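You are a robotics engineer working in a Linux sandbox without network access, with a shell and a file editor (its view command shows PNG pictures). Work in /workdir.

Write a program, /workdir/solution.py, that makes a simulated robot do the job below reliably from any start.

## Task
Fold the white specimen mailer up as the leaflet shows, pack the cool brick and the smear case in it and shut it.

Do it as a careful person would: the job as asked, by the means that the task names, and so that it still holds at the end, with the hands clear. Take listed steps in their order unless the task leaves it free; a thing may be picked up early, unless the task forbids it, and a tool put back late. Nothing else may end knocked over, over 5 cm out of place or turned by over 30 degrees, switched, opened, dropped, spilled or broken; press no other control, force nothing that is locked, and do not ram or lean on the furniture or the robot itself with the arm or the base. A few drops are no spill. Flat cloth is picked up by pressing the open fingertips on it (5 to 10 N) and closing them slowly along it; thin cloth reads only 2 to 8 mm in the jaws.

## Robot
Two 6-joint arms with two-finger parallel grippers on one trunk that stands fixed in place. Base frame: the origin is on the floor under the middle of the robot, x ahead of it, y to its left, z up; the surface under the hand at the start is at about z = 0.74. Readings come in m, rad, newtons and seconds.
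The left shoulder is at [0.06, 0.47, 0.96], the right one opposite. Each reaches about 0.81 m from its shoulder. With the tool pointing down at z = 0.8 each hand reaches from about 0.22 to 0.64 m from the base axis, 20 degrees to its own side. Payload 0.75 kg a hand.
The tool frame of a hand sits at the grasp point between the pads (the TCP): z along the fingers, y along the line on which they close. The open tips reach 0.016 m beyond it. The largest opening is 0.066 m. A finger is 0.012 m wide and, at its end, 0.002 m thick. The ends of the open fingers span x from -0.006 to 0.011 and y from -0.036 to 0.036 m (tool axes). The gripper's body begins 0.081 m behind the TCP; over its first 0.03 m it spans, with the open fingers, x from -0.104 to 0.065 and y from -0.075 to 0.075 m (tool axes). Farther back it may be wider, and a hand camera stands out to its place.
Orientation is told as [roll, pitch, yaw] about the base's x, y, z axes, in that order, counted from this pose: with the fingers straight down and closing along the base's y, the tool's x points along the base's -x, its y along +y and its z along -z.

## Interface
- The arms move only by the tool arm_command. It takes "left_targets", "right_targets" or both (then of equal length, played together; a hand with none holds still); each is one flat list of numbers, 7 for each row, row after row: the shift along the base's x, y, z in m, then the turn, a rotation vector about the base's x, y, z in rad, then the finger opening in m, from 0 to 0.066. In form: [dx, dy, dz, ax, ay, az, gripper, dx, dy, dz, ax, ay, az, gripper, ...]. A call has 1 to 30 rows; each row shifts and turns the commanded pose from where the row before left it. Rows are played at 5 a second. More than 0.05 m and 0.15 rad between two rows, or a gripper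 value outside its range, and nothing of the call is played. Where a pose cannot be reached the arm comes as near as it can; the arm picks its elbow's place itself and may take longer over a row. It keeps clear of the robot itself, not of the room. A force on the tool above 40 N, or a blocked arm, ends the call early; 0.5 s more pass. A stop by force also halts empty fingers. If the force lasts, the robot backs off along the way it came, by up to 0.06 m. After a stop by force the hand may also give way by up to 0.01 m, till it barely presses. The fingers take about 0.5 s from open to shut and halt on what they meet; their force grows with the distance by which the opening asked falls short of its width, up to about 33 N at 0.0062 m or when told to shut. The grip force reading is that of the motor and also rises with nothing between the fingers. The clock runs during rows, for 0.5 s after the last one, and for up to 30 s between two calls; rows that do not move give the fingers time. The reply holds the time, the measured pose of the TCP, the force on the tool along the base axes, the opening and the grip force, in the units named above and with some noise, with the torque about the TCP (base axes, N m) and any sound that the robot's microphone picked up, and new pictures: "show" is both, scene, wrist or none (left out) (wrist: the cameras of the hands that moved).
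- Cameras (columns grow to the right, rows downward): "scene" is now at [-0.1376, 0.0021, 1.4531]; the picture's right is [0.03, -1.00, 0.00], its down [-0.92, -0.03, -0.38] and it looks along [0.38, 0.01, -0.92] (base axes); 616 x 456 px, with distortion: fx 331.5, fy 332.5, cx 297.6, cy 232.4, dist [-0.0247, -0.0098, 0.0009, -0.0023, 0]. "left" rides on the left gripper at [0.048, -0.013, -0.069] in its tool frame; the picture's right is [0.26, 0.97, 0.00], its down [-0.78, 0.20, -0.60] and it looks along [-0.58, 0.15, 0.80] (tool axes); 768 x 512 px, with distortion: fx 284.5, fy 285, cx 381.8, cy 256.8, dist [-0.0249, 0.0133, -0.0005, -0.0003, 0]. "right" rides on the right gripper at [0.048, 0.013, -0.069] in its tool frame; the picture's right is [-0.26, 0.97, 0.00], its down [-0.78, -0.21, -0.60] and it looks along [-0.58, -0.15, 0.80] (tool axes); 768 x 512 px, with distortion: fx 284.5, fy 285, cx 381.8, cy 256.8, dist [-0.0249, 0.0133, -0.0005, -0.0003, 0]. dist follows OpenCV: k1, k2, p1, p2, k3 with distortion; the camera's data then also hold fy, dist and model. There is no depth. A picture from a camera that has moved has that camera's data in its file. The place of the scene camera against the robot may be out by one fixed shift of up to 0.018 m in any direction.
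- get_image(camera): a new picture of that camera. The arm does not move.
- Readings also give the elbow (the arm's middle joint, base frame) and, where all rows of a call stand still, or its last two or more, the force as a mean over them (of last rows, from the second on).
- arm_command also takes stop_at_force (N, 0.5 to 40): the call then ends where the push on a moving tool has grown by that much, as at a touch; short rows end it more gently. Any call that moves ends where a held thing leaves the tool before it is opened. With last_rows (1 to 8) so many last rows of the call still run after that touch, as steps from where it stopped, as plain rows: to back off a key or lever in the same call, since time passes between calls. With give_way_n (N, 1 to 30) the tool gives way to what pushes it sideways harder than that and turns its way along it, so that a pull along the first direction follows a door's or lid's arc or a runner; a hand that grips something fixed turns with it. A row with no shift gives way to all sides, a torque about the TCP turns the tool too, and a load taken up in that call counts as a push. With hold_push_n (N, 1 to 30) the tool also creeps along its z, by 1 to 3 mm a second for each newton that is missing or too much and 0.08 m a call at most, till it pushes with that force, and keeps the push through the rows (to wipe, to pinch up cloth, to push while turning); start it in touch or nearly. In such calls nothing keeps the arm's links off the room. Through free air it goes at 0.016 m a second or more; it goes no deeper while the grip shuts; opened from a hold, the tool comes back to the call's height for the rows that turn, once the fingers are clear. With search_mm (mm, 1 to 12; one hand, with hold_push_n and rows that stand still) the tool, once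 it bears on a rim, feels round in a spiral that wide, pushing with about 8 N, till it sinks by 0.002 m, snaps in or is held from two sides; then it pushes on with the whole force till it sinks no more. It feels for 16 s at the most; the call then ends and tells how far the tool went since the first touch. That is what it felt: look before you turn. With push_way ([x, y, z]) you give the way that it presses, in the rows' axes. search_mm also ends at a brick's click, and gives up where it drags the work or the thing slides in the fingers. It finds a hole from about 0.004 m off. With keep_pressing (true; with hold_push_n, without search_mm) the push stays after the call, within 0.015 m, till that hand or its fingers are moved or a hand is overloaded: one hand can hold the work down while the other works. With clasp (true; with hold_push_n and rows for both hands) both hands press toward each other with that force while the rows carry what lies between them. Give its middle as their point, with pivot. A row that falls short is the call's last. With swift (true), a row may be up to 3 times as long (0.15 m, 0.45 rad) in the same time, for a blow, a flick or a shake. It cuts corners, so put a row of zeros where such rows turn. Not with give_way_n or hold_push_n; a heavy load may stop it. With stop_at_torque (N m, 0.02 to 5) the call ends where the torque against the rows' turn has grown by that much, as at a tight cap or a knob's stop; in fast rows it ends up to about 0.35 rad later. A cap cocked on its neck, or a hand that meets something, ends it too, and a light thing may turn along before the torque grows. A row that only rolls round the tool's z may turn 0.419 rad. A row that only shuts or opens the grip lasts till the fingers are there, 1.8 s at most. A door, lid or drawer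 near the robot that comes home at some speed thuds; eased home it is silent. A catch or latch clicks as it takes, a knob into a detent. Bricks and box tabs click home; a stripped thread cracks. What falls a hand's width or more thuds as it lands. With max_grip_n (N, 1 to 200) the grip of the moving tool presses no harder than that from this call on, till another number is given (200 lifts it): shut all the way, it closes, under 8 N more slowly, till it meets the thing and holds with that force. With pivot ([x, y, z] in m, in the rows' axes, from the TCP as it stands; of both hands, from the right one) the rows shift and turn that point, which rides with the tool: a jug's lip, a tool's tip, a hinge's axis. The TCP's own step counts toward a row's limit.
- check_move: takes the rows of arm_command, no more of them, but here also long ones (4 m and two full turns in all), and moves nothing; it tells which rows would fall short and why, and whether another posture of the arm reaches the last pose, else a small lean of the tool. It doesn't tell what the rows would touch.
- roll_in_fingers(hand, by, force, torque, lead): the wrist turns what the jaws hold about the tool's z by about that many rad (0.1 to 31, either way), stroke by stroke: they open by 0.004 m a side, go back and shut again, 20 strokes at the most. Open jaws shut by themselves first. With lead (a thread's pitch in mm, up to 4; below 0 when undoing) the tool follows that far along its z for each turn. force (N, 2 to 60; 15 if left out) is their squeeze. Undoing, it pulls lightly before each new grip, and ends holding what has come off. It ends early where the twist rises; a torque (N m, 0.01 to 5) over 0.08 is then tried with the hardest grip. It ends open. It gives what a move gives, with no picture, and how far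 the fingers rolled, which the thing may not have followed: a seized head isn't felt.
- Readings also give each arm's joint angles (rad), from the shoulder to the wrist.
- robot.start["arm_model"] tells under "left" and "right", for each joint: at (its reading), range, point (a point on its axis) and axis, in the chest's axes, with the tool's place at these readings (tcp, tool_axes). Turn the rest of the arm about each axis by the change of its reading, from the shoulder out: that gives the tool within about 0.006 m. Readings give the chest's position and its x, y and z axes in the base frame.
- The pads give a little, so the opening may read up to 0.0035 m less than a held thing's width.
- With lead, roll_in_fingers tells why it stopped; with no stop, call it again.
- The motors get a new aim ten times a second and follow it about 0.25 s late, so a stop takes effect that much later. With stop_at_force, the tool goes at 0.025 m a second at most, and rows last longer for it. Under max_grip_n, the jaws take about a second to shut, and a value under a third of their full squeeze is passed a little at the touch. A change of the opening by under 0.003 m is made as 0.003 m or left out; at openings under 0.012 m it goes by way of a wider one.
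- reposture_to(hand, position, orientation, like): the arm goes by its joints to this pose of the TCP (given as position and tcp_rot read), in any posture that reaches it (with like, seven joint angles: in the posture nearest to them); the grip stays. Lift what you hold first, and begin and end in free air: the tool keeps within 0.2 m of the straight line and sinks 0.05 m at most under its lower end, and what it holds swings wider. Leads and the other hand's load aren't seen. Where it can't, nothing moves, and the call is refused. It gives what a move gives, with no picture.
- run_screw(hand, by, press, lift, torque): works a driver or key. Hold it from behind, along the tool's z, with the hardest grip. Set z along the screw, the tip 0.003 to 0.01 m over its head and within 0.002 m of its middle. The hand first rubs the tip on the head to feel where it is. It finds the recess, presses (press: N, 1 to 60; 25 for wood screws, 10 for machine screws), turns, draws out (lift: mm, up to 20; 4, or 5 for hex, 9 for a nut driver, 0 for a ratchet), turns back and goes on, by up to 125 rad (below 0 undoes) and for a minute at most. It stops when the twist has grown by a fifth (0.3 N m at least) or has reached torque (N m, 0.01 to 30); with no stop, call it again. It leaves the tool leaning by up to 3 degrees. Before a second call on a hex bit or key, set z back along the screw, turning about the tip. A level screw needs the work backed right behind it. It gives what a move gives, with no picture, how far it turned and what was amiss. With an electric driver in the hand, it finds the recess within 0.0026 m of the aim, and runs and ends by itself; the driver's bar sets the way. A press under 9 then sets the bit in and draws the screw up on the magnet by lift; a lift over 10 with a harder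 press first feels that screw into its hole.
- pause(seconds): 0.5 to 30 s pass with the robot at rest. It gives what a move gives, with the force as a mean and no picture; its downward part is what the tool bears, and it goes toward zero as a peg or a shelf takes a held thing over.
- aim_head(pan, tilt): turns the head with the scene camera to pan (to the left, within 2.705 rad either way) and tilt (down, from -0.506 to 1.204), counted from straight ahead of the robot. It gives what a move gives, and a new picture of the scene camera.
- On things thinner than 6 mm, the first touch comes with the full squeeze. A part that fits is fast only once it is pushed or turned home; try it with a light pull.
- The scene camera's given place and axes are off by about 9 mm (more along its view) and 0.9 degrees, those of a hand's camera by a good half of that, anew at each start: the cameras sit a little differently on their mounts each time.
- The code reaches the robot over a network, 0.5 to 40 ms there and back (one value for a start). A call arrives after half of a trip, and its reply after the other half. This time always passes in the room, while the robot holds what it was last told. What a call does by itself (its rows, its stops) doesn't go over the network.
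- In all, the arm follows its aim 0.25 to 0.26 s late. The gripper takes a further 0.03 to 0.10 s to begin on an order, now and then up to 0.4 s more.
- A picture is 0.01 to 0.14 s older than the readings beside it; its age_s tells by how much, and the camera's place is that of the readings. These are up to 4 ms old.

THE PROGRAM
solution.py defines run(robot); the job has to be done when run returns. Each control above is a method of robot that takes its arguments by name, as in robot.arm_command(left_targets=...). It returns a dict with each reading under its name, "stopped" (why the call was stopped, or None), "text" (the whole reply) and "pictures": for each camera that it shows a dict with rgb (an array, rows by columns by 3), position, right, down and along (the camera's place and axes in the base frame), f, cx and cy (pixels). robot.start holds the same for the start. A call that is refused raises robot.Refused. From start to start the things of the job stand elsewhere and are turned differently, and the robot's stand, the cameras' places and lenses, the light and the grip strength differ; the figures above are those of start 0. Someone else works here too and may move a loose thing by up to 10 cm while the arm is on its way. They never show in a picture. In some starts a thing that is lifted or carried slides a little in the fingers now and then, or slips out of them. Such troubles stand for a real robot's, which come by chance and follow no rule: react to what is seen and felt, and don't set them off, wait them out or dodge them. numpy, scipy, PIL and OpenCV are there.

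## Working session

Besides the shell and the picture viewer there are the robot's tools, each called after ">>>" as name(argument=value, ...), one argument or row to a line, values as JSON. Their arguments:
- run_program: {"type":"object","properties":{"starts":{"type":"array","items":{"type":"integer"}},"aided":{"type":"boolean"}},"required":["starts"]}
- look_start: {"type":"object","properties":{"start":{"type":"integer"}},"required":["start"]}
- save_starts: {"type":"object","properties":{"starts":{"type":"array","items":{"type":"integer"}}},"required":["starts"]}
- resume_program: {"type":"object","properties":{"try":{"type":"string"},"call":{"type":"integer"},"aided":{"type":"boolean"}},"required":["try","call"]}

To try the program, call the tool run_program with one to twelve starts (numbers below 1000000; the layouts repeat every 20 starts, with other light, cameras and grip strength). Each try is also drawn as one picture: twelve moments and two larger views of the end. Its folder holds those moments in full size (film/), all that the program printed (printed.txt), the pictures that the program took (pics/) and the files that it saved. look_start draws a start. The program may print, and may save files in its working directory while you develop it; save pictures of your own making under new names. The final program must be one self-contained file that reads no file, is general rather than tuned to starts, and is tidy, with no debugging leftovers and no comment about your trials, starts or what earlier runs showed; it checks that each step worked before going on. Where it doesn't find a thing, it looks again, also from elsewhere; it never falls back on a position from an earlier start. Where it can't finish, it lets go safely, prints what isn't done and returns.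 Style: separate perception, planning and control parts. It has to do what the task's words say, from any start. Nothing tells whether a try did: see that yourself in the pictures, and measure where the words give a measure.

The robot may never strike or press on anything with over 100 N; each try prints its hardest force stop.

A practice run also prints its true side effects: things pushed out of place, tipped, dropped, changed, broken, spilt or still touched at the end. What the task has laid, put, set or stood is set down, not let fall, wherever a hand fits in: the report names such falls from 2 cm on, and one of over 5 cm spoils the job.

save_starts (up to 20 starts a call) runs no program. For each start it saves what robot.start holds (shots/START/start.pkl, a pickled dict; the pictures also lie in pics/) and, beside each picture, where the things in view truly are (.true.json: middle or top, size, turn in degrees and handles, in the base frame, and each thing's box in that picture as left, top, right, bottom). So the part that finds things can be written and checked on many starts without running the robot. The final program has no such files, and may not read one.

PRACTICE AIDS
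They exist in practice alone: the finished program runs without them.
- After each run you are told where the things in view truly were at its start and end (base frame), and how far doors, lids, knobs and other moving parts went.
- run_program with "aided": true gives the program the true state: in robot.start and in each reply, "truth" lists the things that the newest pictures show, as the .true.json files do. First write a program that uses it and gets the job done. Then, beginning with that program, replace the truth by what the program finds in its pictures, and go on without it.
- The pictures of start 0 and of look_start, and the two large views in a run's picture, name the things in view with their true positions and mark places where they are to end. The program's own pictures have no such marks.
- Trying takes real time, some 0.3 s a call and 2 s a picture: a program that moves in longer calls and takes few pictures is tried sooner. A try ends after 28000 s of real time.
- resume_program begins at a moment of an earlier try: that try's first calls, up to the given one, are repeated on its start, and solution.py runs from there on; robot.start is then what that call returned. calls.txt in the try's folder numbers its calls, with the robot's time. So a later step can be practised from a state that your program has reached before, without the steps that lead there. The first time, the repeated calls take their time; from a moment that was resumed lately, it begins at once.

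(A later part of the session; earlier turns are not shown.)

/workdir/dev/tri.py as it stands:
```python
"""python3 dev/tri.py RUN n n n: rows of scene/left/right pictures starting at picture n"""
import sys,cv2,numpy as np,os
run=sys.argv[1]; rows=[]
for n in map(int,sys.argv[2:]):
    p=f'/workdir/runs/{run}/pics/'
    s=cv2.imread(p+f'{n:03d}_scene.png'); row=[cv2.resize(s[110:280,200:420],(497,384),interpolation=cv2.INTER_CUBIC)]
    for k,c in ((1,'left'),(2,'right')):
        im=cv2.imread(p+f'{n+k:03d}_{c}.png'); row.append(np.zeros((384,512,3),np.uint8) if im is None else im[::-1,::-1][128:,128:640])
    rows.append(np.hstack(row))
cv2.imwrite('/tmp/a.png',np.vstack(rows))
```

View /workdir/runs/142_start724/film.png

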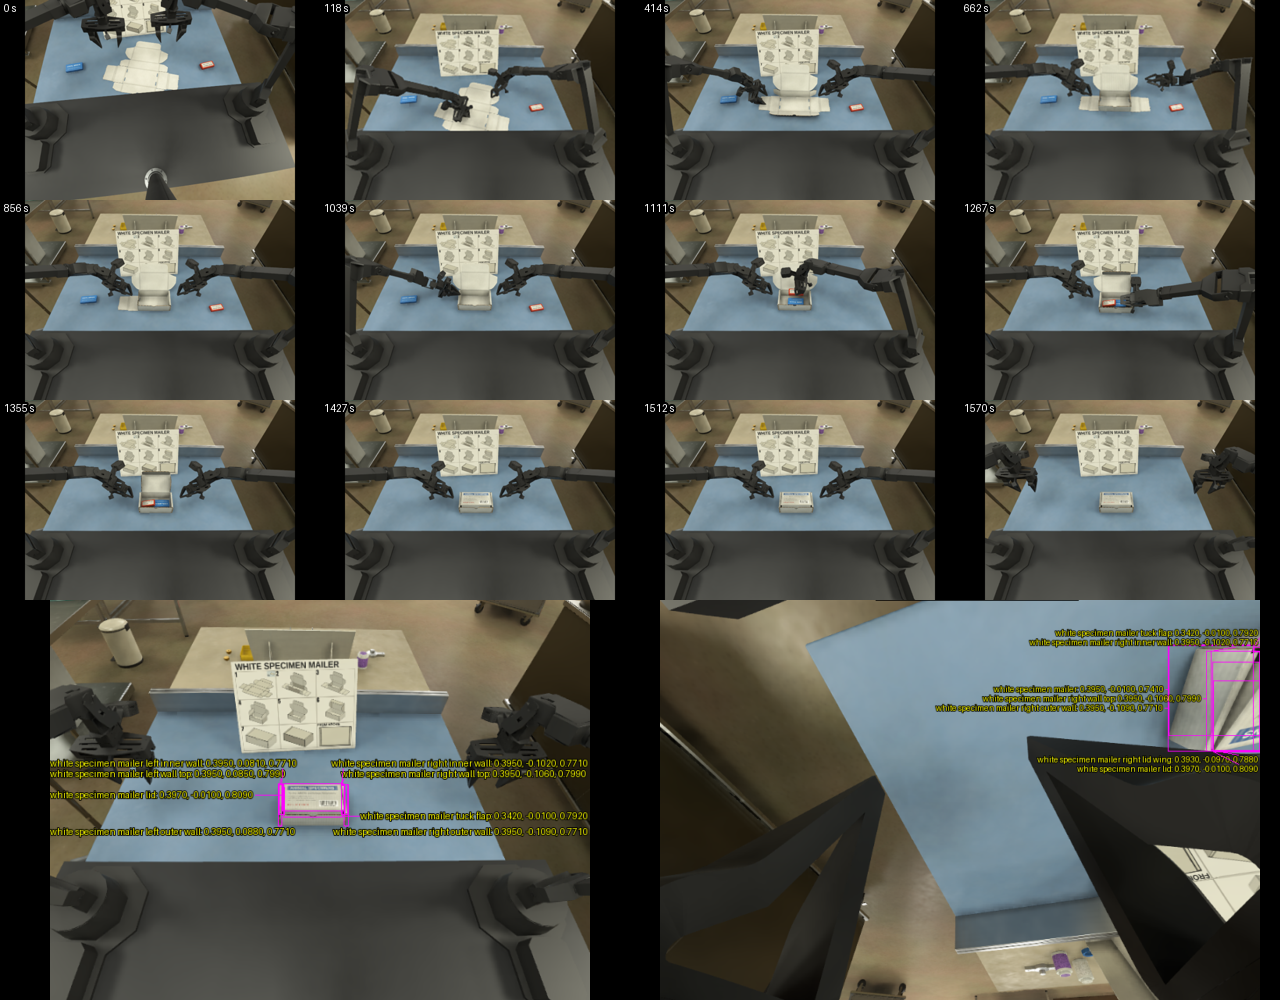

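```bash
cd /workdir; ls runs/142_start724/pics/*.png | tail -50 | xargs -n1 basename | tr '\n' ' '; echo; cat /tmp/tri.py; cat dev/lib.py; cat dev/rec.py; awk 'NR>=455' runs/142_start724/calls.txt | cut -c1-110 | head -80
```

```text
503_left.png 504_right.png 506_scene.png 515_scene.png 516_left.png 517_right.png 519_scene.png 537_scene.png 538_left.png 539_right.png 541_scene.png 564_scene.png 565_left.png 566_right.png 568_scene.png 591_scene.png 592_left.png 593_right.png 594_left.png 596_left.png 598_scene.png 599_left.png 600_right.png 601_left.png 603_left.png 605_scene.png 606_left.png 607_right.png 608_left.png 610_left.png 612_scene.png 613_left.png 614_right.png 615_left.png 617_scene.png 642_scene.png 643_left.png 644_right.png 646_scene.png 660_scene.png 661_left.png 662_right.png 664_scene.png 681_scene.png 682_left.png 683_right.png 685_scene.png 705_scene.png 706_left.png 707_right.png 
import cv2,numpy as np,sys
R=f'/workdir/runs/{sys.argv[1]}/pics/'
rows=[]
for n in map(int,sys.argv[2:]):
    s=cv2.imread(R+f'{n:03d}_scene.png'); l=cv2.imread(R+f'{n+1:03d}_left.png'); r=cv2.imread(R+f'{n+2:03d}_right.png')
    im=np.hstack([cv2.resize(s[180:290,220:400],(491,300),interpolation=cv2.INTER_CUBIC),l[::-1,::-1][212:,80:680],r[::-1,::-1][212:,150:750]]).copy()
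    cv2.putText(im,str(n),(5,25),0,0.8,(0,255,255),2); rows.append(im)
cv2.imwrite('/tmp/a.png',np.vstack(rows))
import glob,pickle,json
for _f in sorted(glob.glob('/workdir/src/[a-y]_*.py')): exec(compile(open(_f).read(),_f,'exec'))
np.set_printoptions(precision=2,suppress=True,linewidth=200)
def yaw_of(pose): return np.arctan2(pose.R[1, 0], pose.R[0, 0])
def mkview(cam,r,pic=None):
    pic=pic or r['pictures'][cam]
    if cam=='scene': return View(cam,pic)
    tool=Pose(r[cam+'_position'],Rotation.from_euler('xyz',r[cam+'_tcp_rot']).as_matrix()@FINGERS_DOWN)
    qm=np.array(r[cam+'_joint angles'])[[0,1,3,4,5,6]]; q=inverse(cam,tool,qm)
    if q is None or abs(q-qm).max()>0.01: q=qm
    return View(cam,pic,q,tool)
NAMES={'front wall':'front','back wall':'back','tuck flap':'tuck','lid':'lid'}
for _s in HANDS:
    for a,b in (('front ear','front ear'),('back ear','back ear'),('lid wing','wing'),('outer wall','outer'),('wall top','top'),('inner wall','inner')): NAMES[f'{_s} {a}']=f'{_s} {b}'
def truth(reply):
    ang={};other={}
    for t in reply.get('truth',[]):
        n=t['name'].replace('white specimen mailer','').strip()
        if 'now' in t: ang[NAMES[n]]=t['now']
        else: other[n or 'box']=t
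    return ang,other
def short(n): return ''.join(w[0] for w in n.split()).upper() if ' ' in n else n
LAST={}
def tell(rig,tag=''):
    ang,o=truth(rig.reply); b=o.get('box',{})
    extra=[l for l in rig.reply['text'].split('\n') if not l.startswith(('time_s','left_','right_','chest','head')) and 'joints allow' not in l]
    print(f"#{rig.robot.n} {tag}",' '.join(f'{short(k)}={v:.1f}' for k,v in sorted(ang.items()) if abs(v-LAST.get(k,0))>0.7),f'n{len(ang)}',[round(x*1000) for x in b.get('centre',[])],b.get('yaw'),b.get('tilt') or ''); LAST.update({k:v for k,v in ang.items() if abs(v-LAST.get(k,0))>0.7})
class Counter:
    def __init__(s,r,n=0): s._r=r; s.n=n; s.start=r.start; s.Refused=r.Refused
    def __getattr__(s,k):
        f=getattr(s._r,k)
        def g(**kw):
            s.n+=1; r=s.last=f(**kw)
            ex=[l for l in r.get('text','').split('\n') if l.strip() and not l.startswith(('time_s','left_','right_','chest','head')) and 'joints allow' not in l and 'picture' not in l and l!='taken' and 'stops so far' not in l]
            if ex: print(f' <{s.n}',*[re.sub(r'stopped in row (\d+) \((.).*held thing left.*',r'\2slip',l.replace('; the commanded pose is now the measured one','').replace('heard: ',''))[:150] for l in ex],end='>')
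            return r
        return g
def save(rig,name,**kw):
    r=rig.robot; rig.robot=None; rep=rig.reply; rig.reply=None
    d=dict(arms={h:dict(vars(a),aim=(a.aim.p,a.aim.R),reading=None) for h,a in rig.arms.items()},cal=rig.calibration.values,n=r.n,kw={k:(('Pose',v.p,v.R) if isinstance(v,Pose) else v) for k,v in kw.items()})
    pickle.dump(d,open(name+'.pkl','wb')); rig.robot=r; rig.reply=rep; print('saved',name,'at call',r.n)
def load(robot,path):
    d=pickle.load(open(path,'rb')); rig=Rig(Counter(robot,d['n'])); rig.calibration.values=d['cal']
    for h,a in rig.arms.items():
        v=d['arms'][h]; a.aim=Pose(*v['aim']); a.grip=v['grip']; a.sense=v['sense']
    return rig,{k:(Pose(*v[1:]) if isinstance(v,tuple) and v[0]=='Pose' else v) for k,v in d['kw'].items()}
def tip(rig,h,box,c=TIP): return (box.inverse()@rig.tool(h)@c)*1000
def M(*a): return np.array(a,float)*MM
def snap(rig,name,cams=('scene',)):
    ims=[]
    for c in cams:
        v=rig.look(c); im=v.raw[...,::-1]
        if c=='scene': im=cv2.resize(im[60:330,130:490],None,fx=512/270,fy=512/270,interpolation=cv2.INTER_CUBIC)
        else: im=im[::-1,::-1]
        ims.append(im)
    cv2.imwrite(f'v_{rig.robot.n:03d}_{name}.jpg',np.hstack(ims))
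import copy
SNAP={}; NOTES={}
def _plain(v):
    if isinstance(v,Pose): return ('Pose',v.p.copy(),v.R.copy())
    if isinstance(v,dict): return {k:_plain(x) for k,x in v.items()}
    return copy.deepcopy(v)
def _rich(v):
    if isinstance(v,tuple) and len(v)==3 and isinstance(v[0],str) and v[0]=='Pose': return Pose(*v[1:])
    if isinstance(v,dict): return {k:_rich(x) for k,x in v.items()}
    return v
def _snap(rig):
    if not hasattr(rig.robot,'n'): return
    SNAP[rig.robot.n]=_plain(dict(arms={h:dict(aim=a.aim,grip=a.grip,sense=a.sense,goal=a.goal,turning_point=a.turning_point,push=a.push) for h,a in rig.arms.items()},cal=rig.calibration.values,notes={k:(v() if callable(v) else v) for k,v in NOTES.items()}))
def _wrap(name):
    f=getattr(Rig,name)
    def g(self,*a,**k):
        _snap(self)
        try: return f(self,*a,**k)
        finally: _snap(self)
    setattr(Rig,name,g)
for _n in ('play','grip','look'): _wrap(_n)
import atexit; atexit.register(lambda: SNAP and pickle.dump(SNAP,open('states.pkl','wb')))
def padcal(c): return {k:(v if k=='scene' else np.r_[v,np.zeros(18-len(v))]) for k,v in c.items()}
def resume(robot,run,call):
    S=pickle.load(open(f'/workdir/runs/{run}/states.pkl','rb')); SNAP.update({k:v for k,v in S.items() if k<=call})
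    d=_rich(S[max(k for k in S if k<=call)]); rig=Rig(Counter(robot,call)); rig.calibration.values=padcal(d['cal'])
    for h,a in rig.arms.items(): vars(a).update(d['arms'][h])
    NOTES.update(d['notes']); return rig
def true_box(rig):
    """Box pose from truth (yaw from panel centres where there are some)."""
    ang,o=truth(rig.reply); b=o['box']; c=np.array(b['centre']); yaw=np.radians(b['yaw']+90)
    return table_pose(c[0],c[1],yaw)
def ang(rig): return truth(rig.reply)[0]
def D(**k): return {n.replace('_',' '):v for n,v in k.items()}
def press(rig,h,pose,force,grip=None):
    g=None if grip is None else {h:grip}
    rig.follow({h:[pose.shifted((0,0,0.02))]},g,step=0.02,free=True)
    rig.follow({h:[pose.shifted((0,0,0.005))]},step=0.004,free=True)
    rig.follow({h:[pose]},step=0.002,pushes={h:(0,0,-1)})
    at=Pose((*pose.p[:2],rig.tool(h).p[2]),pose.R)
    rig.follow({h:[pose]*2},pushes={h:[(0,0,-force/2),(0,0,-force)]})
    return at
def tipdown(pt,R,w=0): 
    c=lowest_corner(R,w); P=placed(pt,R,TIP); return P.shifted((0,0,pt[2]-(P@c)[2]))
def look_truth(rig): rig.look('scene')
LOG=[]
_send=Rig.send
def _logged(self,rows,options):
    ok=_send(self,rows,options)
    r=self.reply
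    LOG.append(dict(n=getattr(self.robot,'n',0),moved=list(rows),opt=options,ok=ok,t=r['time_s'],**{h:dict(aim=(a.aim.p,a.aim.R),q=a.joints.copy(),F=np.array(r.get(h+'_mean force',r[h+'_contact_force'])),T=np.array(r[h+'_torque']),sense=a.sense.copy(),w=a.width) for h,a in self.arms.items()}))
    return ok
Rig.send=_logged
atexit.register(lambda: LOG and pickle.dump(LOG,open('log.pkl','wb')))
def TB(reply):
    """true box pose, refined from panel pivots"""
    a,o=truth(reply); b=o['box']; yaw=np.radians(b['yaw']+90); src=[(0,0)]; dst=[b['centre'][:2]]
    for t in reply['truth']:
        n=NAMES.get(t['name'].replace('white specimen mailer','').strip())
        if n and PANELS[n].parent=='base': src.append(PANELS[n].pivot[:2]); dst.append(t['pivot'][:2])
    src=np.array(src,float); dst=np.array(dst)
    f=lambda x: np.r_[((src@rot_z(x[2])[:2,:2].T+x[:2]-dst)/0.0003).ravel(),(x[2]-yaw)/0.005]
    x=least_squares(f,[*b['centre'][:2],yaw]).x
    return table_pose(*x)
exec(open('/workdir/dev/clear.py').read())

BRIEF=('squared','half','gripped')
class Dev(Job):
    """the job, with records and comparison against the truth"""
    talk=False; snaps=False; cams=('scene',); watch='right'
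    def __init__(s,rig):
        super().__init__(rig)
        if NOTES.get('B') is not None: s.mailer=Mailer(NOTES.get('B'),NOTES.get('A')); s.last_seen=dict(s.angles)
        NOTES['B']=lambda:s.mailer and s.mailer.pose; NOTES['A']=lambda:s.mailer and s.mailer.angles
        for it in s.items:
            it.pose=NOTES.get(it.name); NOTES[it.name]=lambda it=it:it.pose
        s.seen={}; look=rig.look
        def looking(c):
            v=look(c); s.seen[c]=rig.robot.last; return v
        rig.look=looking
    B=property(lambda s:s.mailer.pose)
    def record(s,kind,prior,**extra):
        rig=s.rig; pics={}; A={}; O={}; B=None
        for c,r in s.seen.items():
            p=dict(r['pictures'][c]); a,o=truth(r); A.update(a); O.update(o)
            p['rgb']=cv2.imencode('.jpg',np.asarray(p['rgb'])[...,::-1],[cv2.IMWRITE_JPEG_QUALITY,97,cv2.IMWRITE_JPEG_SAMPLING_FACTOR,cv2.IMWRITE_JPEG_SAMPLING_FACTOR_444])[1]; pics[c]=p
            if c=='scene' and 'box' in o: B=TB(r)
        _snap(rig)
        pickle.dump(_plain(dict(pics=pics,A=A,O=O,B=B,prior=prior and dict(pose=prior.pose,angles=prior.angles),cal=rig.calibration.values,arms={h:dict(joints=a.joints,reading=a.reading,width=a.width) for h,a in rig.arms.items()},**extra)),open(f'{kind}_{rig.robot.n:03d}.pkl','wb'))
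        return B,A,O
    def measure(s,*creases):
        s.seen={}; prior=s.mailer; before=s.last_seen
        try: super().measure(*creases)
        finally: B,A,O=s.record('m',prior,creases=creases,before=before)
        print(f' #{s.rig.robot.n}',*(s.B.p[:2]*1000).round().astype(int),f'{np.degrees(yaw_of(s.B)):.0f}°',*[f'{short(c)}={s.angles[c]:.0f}'+(f'(true {A[c]:.0f})' if abs(A.get(c,s.angles[c])-s.angles[c])>3.5 and 'inner' not in c else '') for c in sorted(creases,key=CREASES.index)],*([f'c{s.certainty:.2f}'] if s.certainty<0.85 else []),end=';')
    def look_at(s,item,camera):
        s.seen={}; guess=item.pose
        try: super().look_at(item,camera)
        finally: s.record('i',s.mailer,item=item.name,guess=guess)
        g=item.pose.gap(guess); print(f' #{s.rig.robot.n} {g[0]*1000:.0f}mm {np.degrees(g[1]):.0f}°',end=';')
    def achieve(s,aim,attempt,*a,**k):
        def told(number):
            _snap(s.rig); print(f"\n@{s.rig.robot.n} {aim.replace('the ','')}{' AGAIN' if number else ''}:",end=''); attempt(number)
        return super().achieve(aim,told,*a,**k)
    def st(s,t,h=None,c=TIP): tell(s.rig,f"{t} "+(f"{tip(s.rig,h,s.B,c).round(1)} F{s.rig.arms[h].force.round(0)} w{s.rig.arms[h].width*1000:.1f}" if h else ''))
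    def note(s,*a):
        if a[0]=='strains': print(f' {len(a[1])} strains max {a[1].max()}',end=''); return
        if a[0]=='landed': print(' z',*a[1].values(),end=','); return
        if a[0] in BRIEF and 'truth' in s.rig.robot.start:
            h='left' if s.angles['left outer']>20 else 'right'; s.rig.look(h); A=ang(s.rig) or truth(s.rig.robot.last)[0]; A=truth(s.rig.robot.last)[0]
            print(f" {a[0]}",'/'.join(f"{A.get(h+' '+k,np.nan):.0f}" for k in ('outer','top','inner')),f"F{s.rig.arms[h].force[2]:.0f}",end=','); return
        if not s.talk: return
        if s.snaps: snap(s.rig,str(a[0]).replace(' ','')[:12],s.cams)
        else:
            for c in s.cams: s.rig.look(c)
        print(); s.st(' '.join(map(str,a)),s.watch)
def whole(d,*steps):
    try:
        for step in steps or (d.work,): step()
        print('\nDONE')
    except Unfinished as e: print('\nUNFINISHED',e)
    d.clear_hands()
def dispatch(robot,table):
    """picks the (run, call) whose time matches the resumed moment"""
    def when(run,call):
        for l in open(f'/workdir/runs/{run}/calls.txt'):
            w=l.split()
            if w and w[0]==str(call): return float(w[1])
        return 1e9
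    t=robot.start['time_s']
    if t<1: return whole(Dev(Rig(Counter(robot))))
    key=min(table,key=lambda k:abs(when(*k)-t)); print('resumed',key)
    table[key](Dev(resume(robot,*key)))
def loud(d,watch,*cams):
    d.talk=True; d.snaps=True; d.watch=watch; d.cams=cams or ('scene',)
def adopt(robot,sibling,call):
    """a Dev at a resumed moment of a built run: calibration from a sibling run of the same start, the mailer from the truth"""
    S=pickle.load(open(f'/workdir/runs/{sibling}/states.pkl','rb')); rig=Rig(Counter(robot,call)); rig.calibration.values=padcal(_rich(S[max(S)])['cal'])
    A=dict.fromkeys(CREASES,0.0); B=None
    for c in ('scene','left','right'):
        r=robot.get_image(camera=c); rig.robot.n+=1; a,o=truth(r); A.update(a)
        if 'box' in o and B is None: B=TB(r)
    for h,a in rig.arms.items():
        a.grip=a.width; a.aim=forward(h,a.joints+a.lead(a.joints,a.sense))
    NOTES.update(B=B,A=A); print({short(k):v for k,v in A.items()}); return Dev(rig)
import os; os.chdir('/tmp')
exec(open('/workdir/dev/lib.py').read())
def rec(path):
    d=_rich(pickle.load(open(path if path[0]=='/' else glob.glob('/workdir/runs/'+path+'*.pkl')[0],'rb'))); cal=Calibration(); cal.values=padcal(d["cal"]); d['views']={}
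    for c,p in d['pics'].items():
        p=dict(p,rgb=cv2.imdecode(p['rgb'],1)[...,::-1].copy()); a=d['arms'].get(c)
        v=View(c,p,a['joints'],a['reading']) if a else View(c,p); v.pose=v.expected=cal.camera_pose(v); d['views'][c]=v
        v.hands={h:(forward(h,cal.true_joints(h,a['joints'])),a['width']) for h,a in d['arms'].items()}
    return d

def overlay(v,m,zoom=1,radius=2):
    im=cv2.resize(v.raw[...,::-1],None,fx=zoom,fy=zoom,interpolation=cv2.INTER_CUBIC); e=Edges(v,m); off,ok=e.search(radius)
    for p,k,l in zip(e.pixels,ok,e.line): cv2.circle(im,tuple(np.int32(((p+0.5)*zoom-0.5)*16)),20,((255,0,255) if l else (0,255,0)) if k else (0,0,255),-1,cv2.LINE_AA,4)
    return im
def views_of(run,names,sibling,widths=None):
    """views from a built run's saved pictures, with the calibration of a sibling run"""
    S=pickle.load(open(f'/workdir/runs/{sibling}/states.pkl','rb')); cal=Calibration(); cal.values=padcal(_rich(S[max(S)])['cal'])
    ref={}
    for f in sorted(glob.glob(f'/workdir/runs/{sibling}/m_*.pkl'))[:1]: ref=rec(f)['views']
    V=[]; hands={}
    for n in names:
        c=n.split('_')[1]; p=json.load(open(f'/workdir/runs/{run}/pics/{n}.json')); p['rgb']=cv2.imread(f'/workdir/runs/{run}/pics/{n}.png')[...,::-1].copy()
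        v=View(c,p)
        if c!='scene':
            tool=v.read@ref[c].mount.inverse(); q=inverse(c,tool); v=View(c,p,q,tool); hands[c]=(forward(c,cal.true_joints(c,q)),(widths or {}).get(c,OPEN))
        v.pose=v.expected=cal.camera_pose(v); V.append(v)
    for v in V: v.hands=hands
    return V
455 1110.6 s get_image
456 1113.3 s arm_command
457 1114.2 s arm_command
458 1115.7 s arm_command
459 1117.8 s arm_command
460 1119.9 s arm_command
461 1119.9 s get_image
462 1123.2 s arm_command
463 1123.2 s get_image
464 1123.2 s get_image
465 1123.2 s get_image
466 1130.4 s arm_command
467 1130.4 s get_image
468 1132.4 s arm_command
469 1133.7 s arm_command
470 1135.4 s arm_command
471 1136.1 s arm_command
472 1137.8 s arm_command
473 1139.4 s arm_command
474 1143.1 s arm_command
475 1144.2 s arm_command
476 1144.2 s get_image
477 1144.2 s get_image
478 1144.2 s get_image
479 1148.4 s arm_command
480 1148.4 s get_image
481 1150.4 s arm_command
482 1151.7 s arm_command
483 1152.4 s arm_command
484 1159.0 s arm_command
485 1159.7 s arm_command
486 1161.8 s arm_command
487 1163.3 s arm_command
488 1168.8 s arm_command
489 1175.3 s pause
490 1178.2 s arm_command
491 1180.0 s arm_command
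492 1181.7 s arm_command
493 1182.4 s arm_command
494 1184.1 s arm_command
495 1185.6 s arm_command
496 1189.3 s arm_command
497 1194.2 s arm_command
498 1194.2 s get_image
499 1194.3 s get_image
500 1194.3 s get_image
501 1200.0 s arm_command
502 1200.0 s get_image
503 1202.1 s arm_command
504 1203.4 s arm_command
505 1204.1 s arm_command
506 1206.6 s arm_command
507 1208.5 s arm_command
508 1210.0 s arm_command
509 1215.3 s arm_command
510 1221.8 s pause
511 1224.3 s arm_command
512 1226.1 s arm_command
513 1227.8 s arm_command
514 1232.5 s arm_command
515 1233.8 s arm_command
516 1238.3 s arm_command
517 1239.7 s arm_command
518 1246.2 s pause
519 1250.5 s arm_command
520 1251.2 s arm_command
521 1252.5 s arm_command
522 1254.0 s arm_command
523 1257.7 s arm_command
524 1261.6 s arm_command
525 1261.6 s get_image
526 1261.6 s get_image
527 1261.7 s get_image
528 1267.4 s arm_command
529 1267.4 s get_image
530 1269.4 s arm_command
531 1270.7 s arm_command
532 1271.6 s arm_command
533 1274.1 s arm_command
534 1276.3 s arm_command
```

```bash
cd /workdir; cat src/b_track.py
```

```text
# ---- following the mailer while it is folded ----

def lineage(name):
    return [] if name == "base" else [name] + lineage(PANELS[name].parent)


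def edge_samples():
    """Points on all cut edges and creases: their panel's number, place, outward direction, and whether cut."""
    rows = []
    for number, (name, rim) in enumerate(rim_samples(5 * MM).items()):
        beyond = rim[:, :2] + 2.5 * MM * rim[:, 2:]
        joined = {other: inside_polygon(panel.outline, beyond) for other, panel in PANELS.items()}
        to_child = np.any([joined[other] & (PANELS[other].parent == name) for other in PANELS], 0)
        cut = ~joined.get(PANELS[name].parent, to_child)
        tab = (np.abs(rim[:, 3]) > 0.9) & (np.abs(np.abs(rim[:, 0]) - 0.03) < 0.014)
        vague = name.endswith("inner") & (tab | ~cut)
        rows.append(np.c_[np.full(len(rim), number), rim, cut][~to_child & ~vague])
    rows = np.vstack(rows)
    level = np.zeros(len(rows))
    return rows[:, 0].astype(int), np.c_[rows[:, 1:3], level + CARD / 2], np.c_[rows[:, 3:5], level], rows[:, 5] > 0


EDGE_PANEL, EDGE_PLACE, EDGE_OUTWARD, EDGE_CUT = edge_samples()
EDGE_TURNS_WITH = {crease: np.array([crease in lineage(name) for name in PANELS])[EDGE_PANEL] for crease in CREASES}


def card_depth(panels, eye, rays):
    """How far along each ray from `eye` the nearest panel lies, in lengths of that ray."""
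    depth = np.full(len(rays), np.inf)
    for name, pose in panels.items():
        start, ways, outline = pose.inverse() @ eye, rays @ pose.R, PANELS[name].outline
        distance = (CARD / 2 - start[2]) / (ways[:, 2] + 1e-12)
        spots = start[:2] + distance[:, None] * ways[:, :2]
        hit = (distance > 0) & (distance < depth) & ((spots > outline.min(0)) & (spots < outline.max(0))).all(1)
        hit[hit] = inside_polygon(outline, spots[hit])
        depth[hit] = distance[hit]
    return depth


class Edges:
    """The mailer's edges that a view should show: steps from card to the background, brown lines amid card, and
    the groove of the unfolded tuck flap, which tells the lean of the lid before the white leaflet."""

    def __init__(self, view, mailer, chosen=slice(None)):
        self.view, panels, eye = view, mailer.panels(), view.pose.p
        numbers = np.arange(len(EDGE_PANEL))[chosen]
        cut = EDGE_CUT[numbers]
        R = np.array([pose.R for pose in panels.values()])[EDGE_PANEL[numbers]]
        middle = np.array([pose.p for pose in panels.values()])[EDGE_PANEL[numbers]]
        middle += np.einsum("nij,nj->ni", R, EDGE_PLACE[numbers])
        outward = np.einsum("nij,nj->ni", R, EDGE_OUTWARD[numbers])
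        distance = np.linalg.norm(middle - eye, axis=1, keepdims=True)
        sight, pixel = (middle - eye) / distance, distance / view.focal[0]
        facing = -R[:, :, 2] * np.sign(dots(R[:, :, 2], sight))[:, None]
        along = np.cross(facing, outward)
        across = np.cross(sight, along)
        across /= np.linalg.norm(across, axis=1, keepdims=True)

        beyond = middle + (CARD / 2 + 2.5 * pixel) * across - eye
        behind = card_depth(panels, eye, beyond / np.linalg.norm(beyond, axis=1, keepdims=True))
        line = np.isfinite(behind)
        groove = line & ~cut & EDGE_TURNS_WITH["tuck"][numbers] & (dots(R[:, :, 2], sight) < -0.3) & (mailer.angles["tuck"] < 30)
        points = middle + (groove | ~line)[:, None] * CARD / 2 * np.where((groove | cut)[:, None], facing, across)
        pixels, normals = image_normals(view, points, along, across)
        width = cut * np.maximum(dots(view.project(points - CARD * facing) - pixels, normals), 0)
        seen = (np.minimum(card_depth(panels, eye, sight), behind) > distance[:, 0] - 4 * MM) & view.shows(points)
        seen &= groove | ~line | ((width > 0.9) & (behind > distance[:, 0] + 8 * MM))
        self.numbers, self.points, self.pixels, self.normals = numbers[seen], points[seen], pixels[seen], normals[seen]
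        self.line, self.groove, self.width = line[seen], groove[seen], width[seen]
        fall = np.maximum(-sight[seen, 2], 1e-3)
        before_table = eye[0] + sight[seen, 0] * (eye[2] - TABLE_Z) / fall < LEAFLET_FOOT
        self.plain = np.where(self.line, self.groove | (self.width > 1.3), before_table)

    def search(self, radius):
        """How far out each edge really lies, in pixels, and which were found."""
        if len(self.pixels) == 0:
            return np.zeros(0), np.zeros(0, bool)
        view, offsets = self.view, np.arange(-radius - 0.5, radius + 0.6, 0.5)
        tangent = self.normals[:, None, ::-1] * (1, -1)

        def colour(shift):
            pixels = self.pixels[:, None] + (offsets + np.reshape(shift, (-1, 1)))[..., None] * self.normals[:, None]
            return sum(sample(view.rgb, pixels + k * tangent) for k in (-2, 0, 2)) / 3

        table, card = view.tints
        inner, outer = view.whiteness(colour(-1)), view.whiteness(colour(1))
        far = colour(self.width + 2.5)
        brown = warmth(colour(self.width / 2)) > card + 0.1
        step = (outer < 0.72 * inner) & (np.abs(warmth(colour(-2.5)) - card) < 0.2)
        step &= ((warmth(far) < (table + card) / 2) & (far[..., 2] > 0.3 * inner)) | (brown & (self.width > 1.5)[:, None])

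        flanks = np.minimum(*(view.whiteness(colour(k * (self.width / 2 + 2))) for k in (-1, 1)))
        core = sum(colour(k * self.width / 3) for k in (-1, 0, 1)) / 3
        depth = 0.07 * np.minimum(self.width, 3)[:, None]
        valley = (view.whiteness(core) < (1 - depth) * flanks) & (warmth(core) > card + 0.03)

        banks = [colour(k).sum(-1) for k in (-3, 3, 6)]
        dip = np.min(banks, 0) - core.sum(-1)
        faint = (core.sum(-1) > 0.8 * np.max(banks, 0)) & (np.abs(warmth(core) - card) < 0.2)

        kinds = [self.groove[:, None], self.line[:, None], True]
        strength = np.select(kinds, [dip, flanks - view.whiteness(core), inner - outer])
        offset, height = strongest_step(strength, np.select(kinds, [faint, valley, step], False), offsets, radius)
        return offset, height > 12

    def support(self, radius, penalty):
        """Edges that are found count for the mailer's shape; plain ones that are missing count against it."""
        offset, found = self.search(radius)
        return np.where(found, 0.7 - 0.5 * np.minimum((offset / radius) ** 2, 1), -penalty * self.plain).sum()

    def share_found(self):
        return (self.search(2.0)[1] & self.plain).sum() / max(self.plain.sum(), 40)


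CREASE_RANGES = {"front": (-3, 120), "back": (-3, 120), "lid": (-48, 96), "tuck": (-15, 111), "ear": (-54, 132),
                 "wing": (-24, 102), "outer": (0, 96), "inner": (0, 100)}
TOP_SHARE = 0.82    # the wall's narrow top is not seen by itself: it is taken to bend this much for each degree of the inner wall


def turned(mailer, crease, angle):
    top = {crease.replace("inner", "top"): TOP_SHARE * angle} if crease.endswith("inner") else {}
    return mailer.bent({crease: angle, **top})


def scan_crease(views, mailer, crease, reach):
    """The mailer with one crease turned to where the pictures show it."""
    kind, start = crease.split()[-1], mailer.angles[crease]
    angles = start + np.arange(-reach, reach + 1, 1.5 if kind == "inner" else 3.0)
    angles = np.unique(np.clip(angles, *CREASE_RANGES[kind]))
    chosen = EDGE_PANEL == list(PANELS).index(crease) if kind == "outer" else EDGE_TURNS_WITH[crease]

    def evidence(shape, edges=slice(None), penalty=1.2):
        support = sum(Edges(view, shape, edges).support(3.0, penalty) for view in views)
        return support - 0.1 * penalty * abs(shape.angles[crease] - start)

    scores = np.array([evidence(turned(mailer, crease, angle), chosen, 0.3) for angle in angles])
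    peaks = [k for k in np.argsort(-scores) if scores[k] == scores[max(k - 3, 0):k + 4].max()]
    shapes = [turned(mailer, crease, angles[k]) for k in peaks[:3]]
    if kind == "outer":
        shapes = [scan_crease(views, shape, crease.replace("outer", "inner"), reach) for shape in shapes]
    return max(shapes + [mailer], key=evidence)


def fit_mailer(views, mailer, creases, radii, chosen=slice(None)):
    """Adjusts the mailer's place, the given creases and, a little, the cameras' poses to the edges found."""
    count = 3 + len(creases)
    spread = np.r_[0.05, 0.05, 0.3, [0.2] * len(creases), np.tile([0.008] * 3 + [0.0015] * 3, len(views))]
    for radius in radii:
        panels, centre = mailer.panels(), mailer.pose.p
        slopes, offsets, strayed = [], [], [np.zeros(count)]
        for k, view in enumerate(views):
            edges = Edges(view, mailer, chosen)
            offset, found = edges.search(max(radius / 2, 2) if view.camera == "scene" else radius)
            points, normals = edges.points[found], edges.normals[found]
            pull = np.stack([dots(view.project(points + 1e-4 * e) - edges.pixels[found], normals) / 1e-4 for e in np.eye(3)], 1)
            moment = np.cross(points - centre, pull)
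            rows = np.zeros((len(points), len(spread)))
            rows[:, :3] = np.c_[pull[:, :2], moment[:, 2]]
            for column, crease in enumerate(creases, 3):
                pose, panel = panels[crease], PANELS[crease]
                rows[:, column] = np.cross(points - pose @ panel.pivot, pull) @ (pose.R @ panel.axis)
                rows[:, column] *= EDGE_TURNS_WITH[crease][edges.numbers[found]] * (1 + TOP_SHARE * crease.endswith("inner"))
            rows[:, count + 6 * k:count + 6 * k + 6] = -np.c_[moment, pull]
            moved = view.pose @ view.expected.inverse()
            strayed.append(np.r_[vec_rot(moved.R), moved @ centre - centre])
            slopes.append(rows)
            offsets.append(offset[found])
        slopes, offsets, change = np.vstack(slopes), np.concatenate(offsets), np.zeros(len(spread))
        for scale in np.geomspace(radius, max(radius / 6, 0.5), 6):
            weights = 0.4 / (1 + ((offsets - slopes @ change) / scale) ** 2)
            change = np.linalg.solve(slopes.T * weights @ slopes + np.diag(spread ** -2),
                                     slopes.T @ (weights * offsets) - np.concatenate(strayed) / spread ** 2)
        mailer = Mailer(Pose(centre + (*change[:2], 0), rot_z(change[2]) @ mailer.pose.R), mailer.angles)
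        for crease, turn in zip(creases, change[3:]):
            mailer = turned(mailer, crease, mailer.angles[crease] + np.degrees(turn))
        for view, six in zip(views, change[count:].reshape(-1, 6)):
            view.pose = Pose(centre) @ nudge(six) @ Pose(-centre) @ view.pose
    return mailer


def search_mailer(view, mailer, reach, turns):
    """The mailer moved to where its outline against the table fits a view best."""
    table, card = view.tints
    split, lit = (table + card) / 2, view.rgb.max(-1) > 50
    is_table, is_card = (np.float32(lit & mask) for mask in (warmth(view.rgb) < split, warmth(view.rgb) > split))
    shifts = np.mgrid[-reach:reach + MM:5 * MM, -reach:reach + MM:5 * MM, 0:1].reshape(3, -1).T
    best = (-np.inf, mailer)
    for turn in turns:
        tried = Mailer(mailer.pose @ Pose(R=rot_z(turn)), mailer.angles)
        edges = Edges(view, tried, slice(None, None, 2))
        pixels, out = view.project(edges.points[~edges.line] + shifts[:, None]), 2.5 * edges.normals[~edges.line]
        if pixels.size:
            scores = (sample(is_card, pixels - out) * sample(is_table, pixels + out)).sum(1)
            scores -= 30 * np.linalg.norm(shifts, axis=1) + 3 * abs(turn)
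            if scores.max() > best[0]:
                best = (scores.max(), Mailer(tried.pose.shifted(shifts[scores.argmax()]), mailer.angles))
    return best[1]


def locate_mailer(scene, mailer):
    """The mailer moved to where the scene camera shows it, or None if it does not."""
    best, most = None, 0.35
    for reach, widest in ((0.03, 12), (0.12, 36), (0.2, 72)):
        found = search_mailer(scene, mailer, reach, np.radians(np.arange(-widest, widest + 1, 4)))
        found = fit_mailer([scene], found, [], (8, 4, 4))
        share, scene.pose = Edges(scene, found).share_found(), scene.expected
        if share > most + 0.05:
            best, most = found, share
        if most > 0.8 - 2 * (reach - 0.03):
            break
    return best


def refine_mailer(views, mailer, creases):
    """Where the mailer is and how the given creases stand, once its place is roughly known."""
    for view in views:
        view.pose = view.expected
    steady = ~np.any([EDGE_TURNS_WITH[crease] for crease in creases] + [np.zeros(len(EDGE_PANEL), bool)], 0)
    if sum(Edges(view, mailer, steady).plain.sum() for view in views) > 100:
        mailer = fit_mailer(views, mailer, [], (12, 8, 5), steady)
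    for reach in (180, 18):
        for crease in creases:
            mailer = scan_crease(views, mailer, crease, reach)
        mailer = fit_mailer(views, mailer, creases, (8, 6, 4, 3, 2))
    return mailer


def track_mailer(views, guesses, creases):
    """The mailer as the views show it, the first being the scene camera's, and the share of its edges that they show.

    The guesses are tried in turn till one leads to a good fit: where the scene camera finds each, then where each was.
    """
    best, most = None, 0.0
    for search, enough in ((True, 0.85), (False, 0.72)):
        for guess in guesses:
            if most > enough:
                break
            views[0].pose = views[0].expected
            start = (search and locate_mailer(views[0], guess)) or guess
            mailer = refine_mailer(views, start, sorted(creases, key=CREASES.index))
            share = np.mean([Edges(view, mailer).share_found() for view in views])
            if share > most:
                best, most = mailer, share
    return best, most


def settle_lid(views, mailer):
    """Corrects a lid that seems to be down, and so has no outline of its own.

    It lies where the two hands' views agree on its print; if they nowhere do, it has sprung half open.
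    """
    us, vs = np.arange(LID_U + 45 * MM, TUCK_U - 8 * MM, MM), np.arange(-0.07, 0.07, MM)

    def agreement(shape):
        greys = [np.log(view.top_view(shape.panels()["lid"], us, vs, 0).mean(-1) + 30) for view in views[1:]]
        prints = [np.clip(grey - cv2.GaussianBlur(grey, (0, 0), 4), -0.15, 0.15).ravel() for grey in greys]
        return prints[0] @ prints[1] / (np.prod(np.linalg.norm(prints, axis=1)) + 1e-6)

    best = max((mailer.bent({"lid": angle}) for angle in np.arange(64, 98, 0.5)), key=agreement)
    if agreement(best) > 0.3:
        return best
    mailer = mailer.bent({"lid": 50, "tuck": 66})
    for crease in ("lid", "tuck", "lid"):
        mailer = scan_crease(views, mailer, crease, 9)
    return fit_mailer(views, mailer, ["lid", "tuck"], (8, 6, 4, 3, 2))


def shape_guesses(expected, before):
    """How the mailer may look after an attempt: as expected, halfway there, or as it was."""
    guesses = [expected]
    if max(abs(expected.angles[crease] - before[crease]) for crease in CREASES) > 5:
        for share in (0.65, 0.0):
            guesses.append(expected.bent({crease: angle + share * (expected.angles[crease] - angle)
                                          for crease, angle in before.items()}))
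    return guesses


# ---- the things to be packed ----

def paint(rgb, item):
    """Where a top view has the item's colour."""
    if item.colour == "red":
        return rgb[..., 0] > 1.5 * rgb[..., 1:].max(-1) + 10
    warm, lit = warmth(rgb), rgb[..., 2] >= 0.55 * np.percentile(rgb[..., 2], 95)
    return lit & (warm < min(np.percentile(warm[lit], 35), -0.2) - 0.3)


def patch_hulls(painted):
    """The convex hulls of a mask's patches, and of groups of near patches, since glare can break a patch up."""
    patches = cv2.morphologyEx(painted, cv2.MORPH_CLOSE, np.ones((9, 9), np.uint8))
    hulls = [cv2.convexHull(rim) for rim in cv2.findContours(patches, cv2.RETR_EXTERNAL, cv2.CHAIN_APPROX_SIMPLE)[0]]
    count, groups = cv2.connectedComponents(cv2.dilate(painted, np.ones((31, 31), np.uint8)))
    return hulls + [cv2.convexHull(cv2.findNonZero(painted * (groups == k))) for k in range(1, count)]


def locate_item(view, item, near, reach, mailer):
    """The pose of an item that lies flat within `reach` of a point at the level of its foot, or None."""
    cell, height = 1.5 * MM, item.size[2]
    us, vs = (np.arange(-r - 0.08, r + 0.08, cell) for r in np.broadcast_to(reach, 2))
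    rgb = view.top_view(Pose(near), us, vs, height)
    hulls = patch_hulls(np.uint8(paint(rgb, item)))
    shares = np.array([cv2.contourArea(hull) for hull in hulls]) * cell ** 2 / np.prod(item.size[:2])
    if not ((shares > 0.2) & (shares < 2.2)).any():
        return None
    hull = hulls[np.argmin(np.abs(shares - 1.2))]
    seen = -np.float32(rgb[..., 2] > 0.5 * np.percentile(rgb[..., 2], 95))
    cv2.fillPoly(seen, [hull], 1.0)
    column, row = hull[:, 0].mean(0).round().astype(int)
    centre, half, play = near + (us[row], vs[column], 0), 50, 24
    seen = np.pad(seen, half + play)[row:row + 2 * (half + play) + 1, column:column + 2 * (half + play) + 1]
    eye, best = view.pose.p - centre, (-np.inf, None)
    rays = np.c_[(np.argwhere(np.ones(seen.shape)) - half - play) * cell, np.full(seen.size, height)] - eye
    seen *= card_depth(mailer.panels(), view.pose.p, rays).reshape(seen.shape) > 1
    for yaw in np.radians(np.arange(-90, 90, 1.5)):
        corners = np.mgrid[-0.5:0.5:2j, -0.5:0.5:2j, 0:1:2j].reshape(3, -1).T * item.size @ rot_z(yaw).T
        corners = eye + (corners - eye) * (height - eye[2]) / (corners[:, 2:] - eye[2])
        shape = np.zeros((2 * half + 1, 2 * half + 1), np.float32)
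        cv2.fillPoly(shape, [cv2.convexHull(np.int32(16 * (corners[:, 1::-1] / cell + half)))], 1.0, shift=4)
        scores = cv2.matchTemplate(seen, shape, cv2.TM_CCORR)
        if scores.max() > best[0]:
            shift = (np.argwhere(scores > scores.max() - 10).mean(0) - play) * cell
            best = (scores.max(), Pose(centre + (*shift, 0), rot_z(yaw)))
    return best[1]
```

```bash
cd /workdir; ls runs/142_start724/pics/*.png | xargs -n1 basename | awk -F_ '$1>440 && $1<520' | tr '\n' ' '; cat > /tmp/m.py <<'E'
import cv2,numpy as np,sys,glob
R=f'/workdir/runs/{sys.argv[1]}/pics/'
ims=[]
for n in sys.argv[2:]:
    f=glob.glob(R+f'{int(n):03d}_*.png')[0]; im=cv2.imread(f)
    im=cv2.resize(im[150:310,190:430],(600,400),interpolation=cv2.INTER_CUBIC) if 'scene' in f else cv2.resize(im[::-1,::-1],(600,400))
    im=im.copy(); cv2.putText(im,f.split('/')[-1][:-4],(5,25),0,0.8,(0,255,255),2); ims.append(im)
while len(ims)%3: ims.append(ims[0]*0)
cv2.imwrite('/tmp/a.png',np.vstack([np.hstack(ims[i:i+3]) for i in range(0,len(ims),3)]))
E
python3 /tmp/m.py 142_start724 503 516 594 596 601 603 608 610 615 643 682 706
```

```text
447_scene.png 448_left.png 449_right.png 451_scene.png 460_scene.png 461_left.png 462_right.png 464_left.png 469_scene.png 470_right.png 473_scene.png 480_left.png 482_scene.png 483_left.png 484_right.png 486_right.png 491_scene.png 492_left.png 494_scene.png 500_right.png 502_scene.png 503_left.png 504_right.png 506_scene.png 515_scene.png 516_left.png 517_right.png 519_scene.png 
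```

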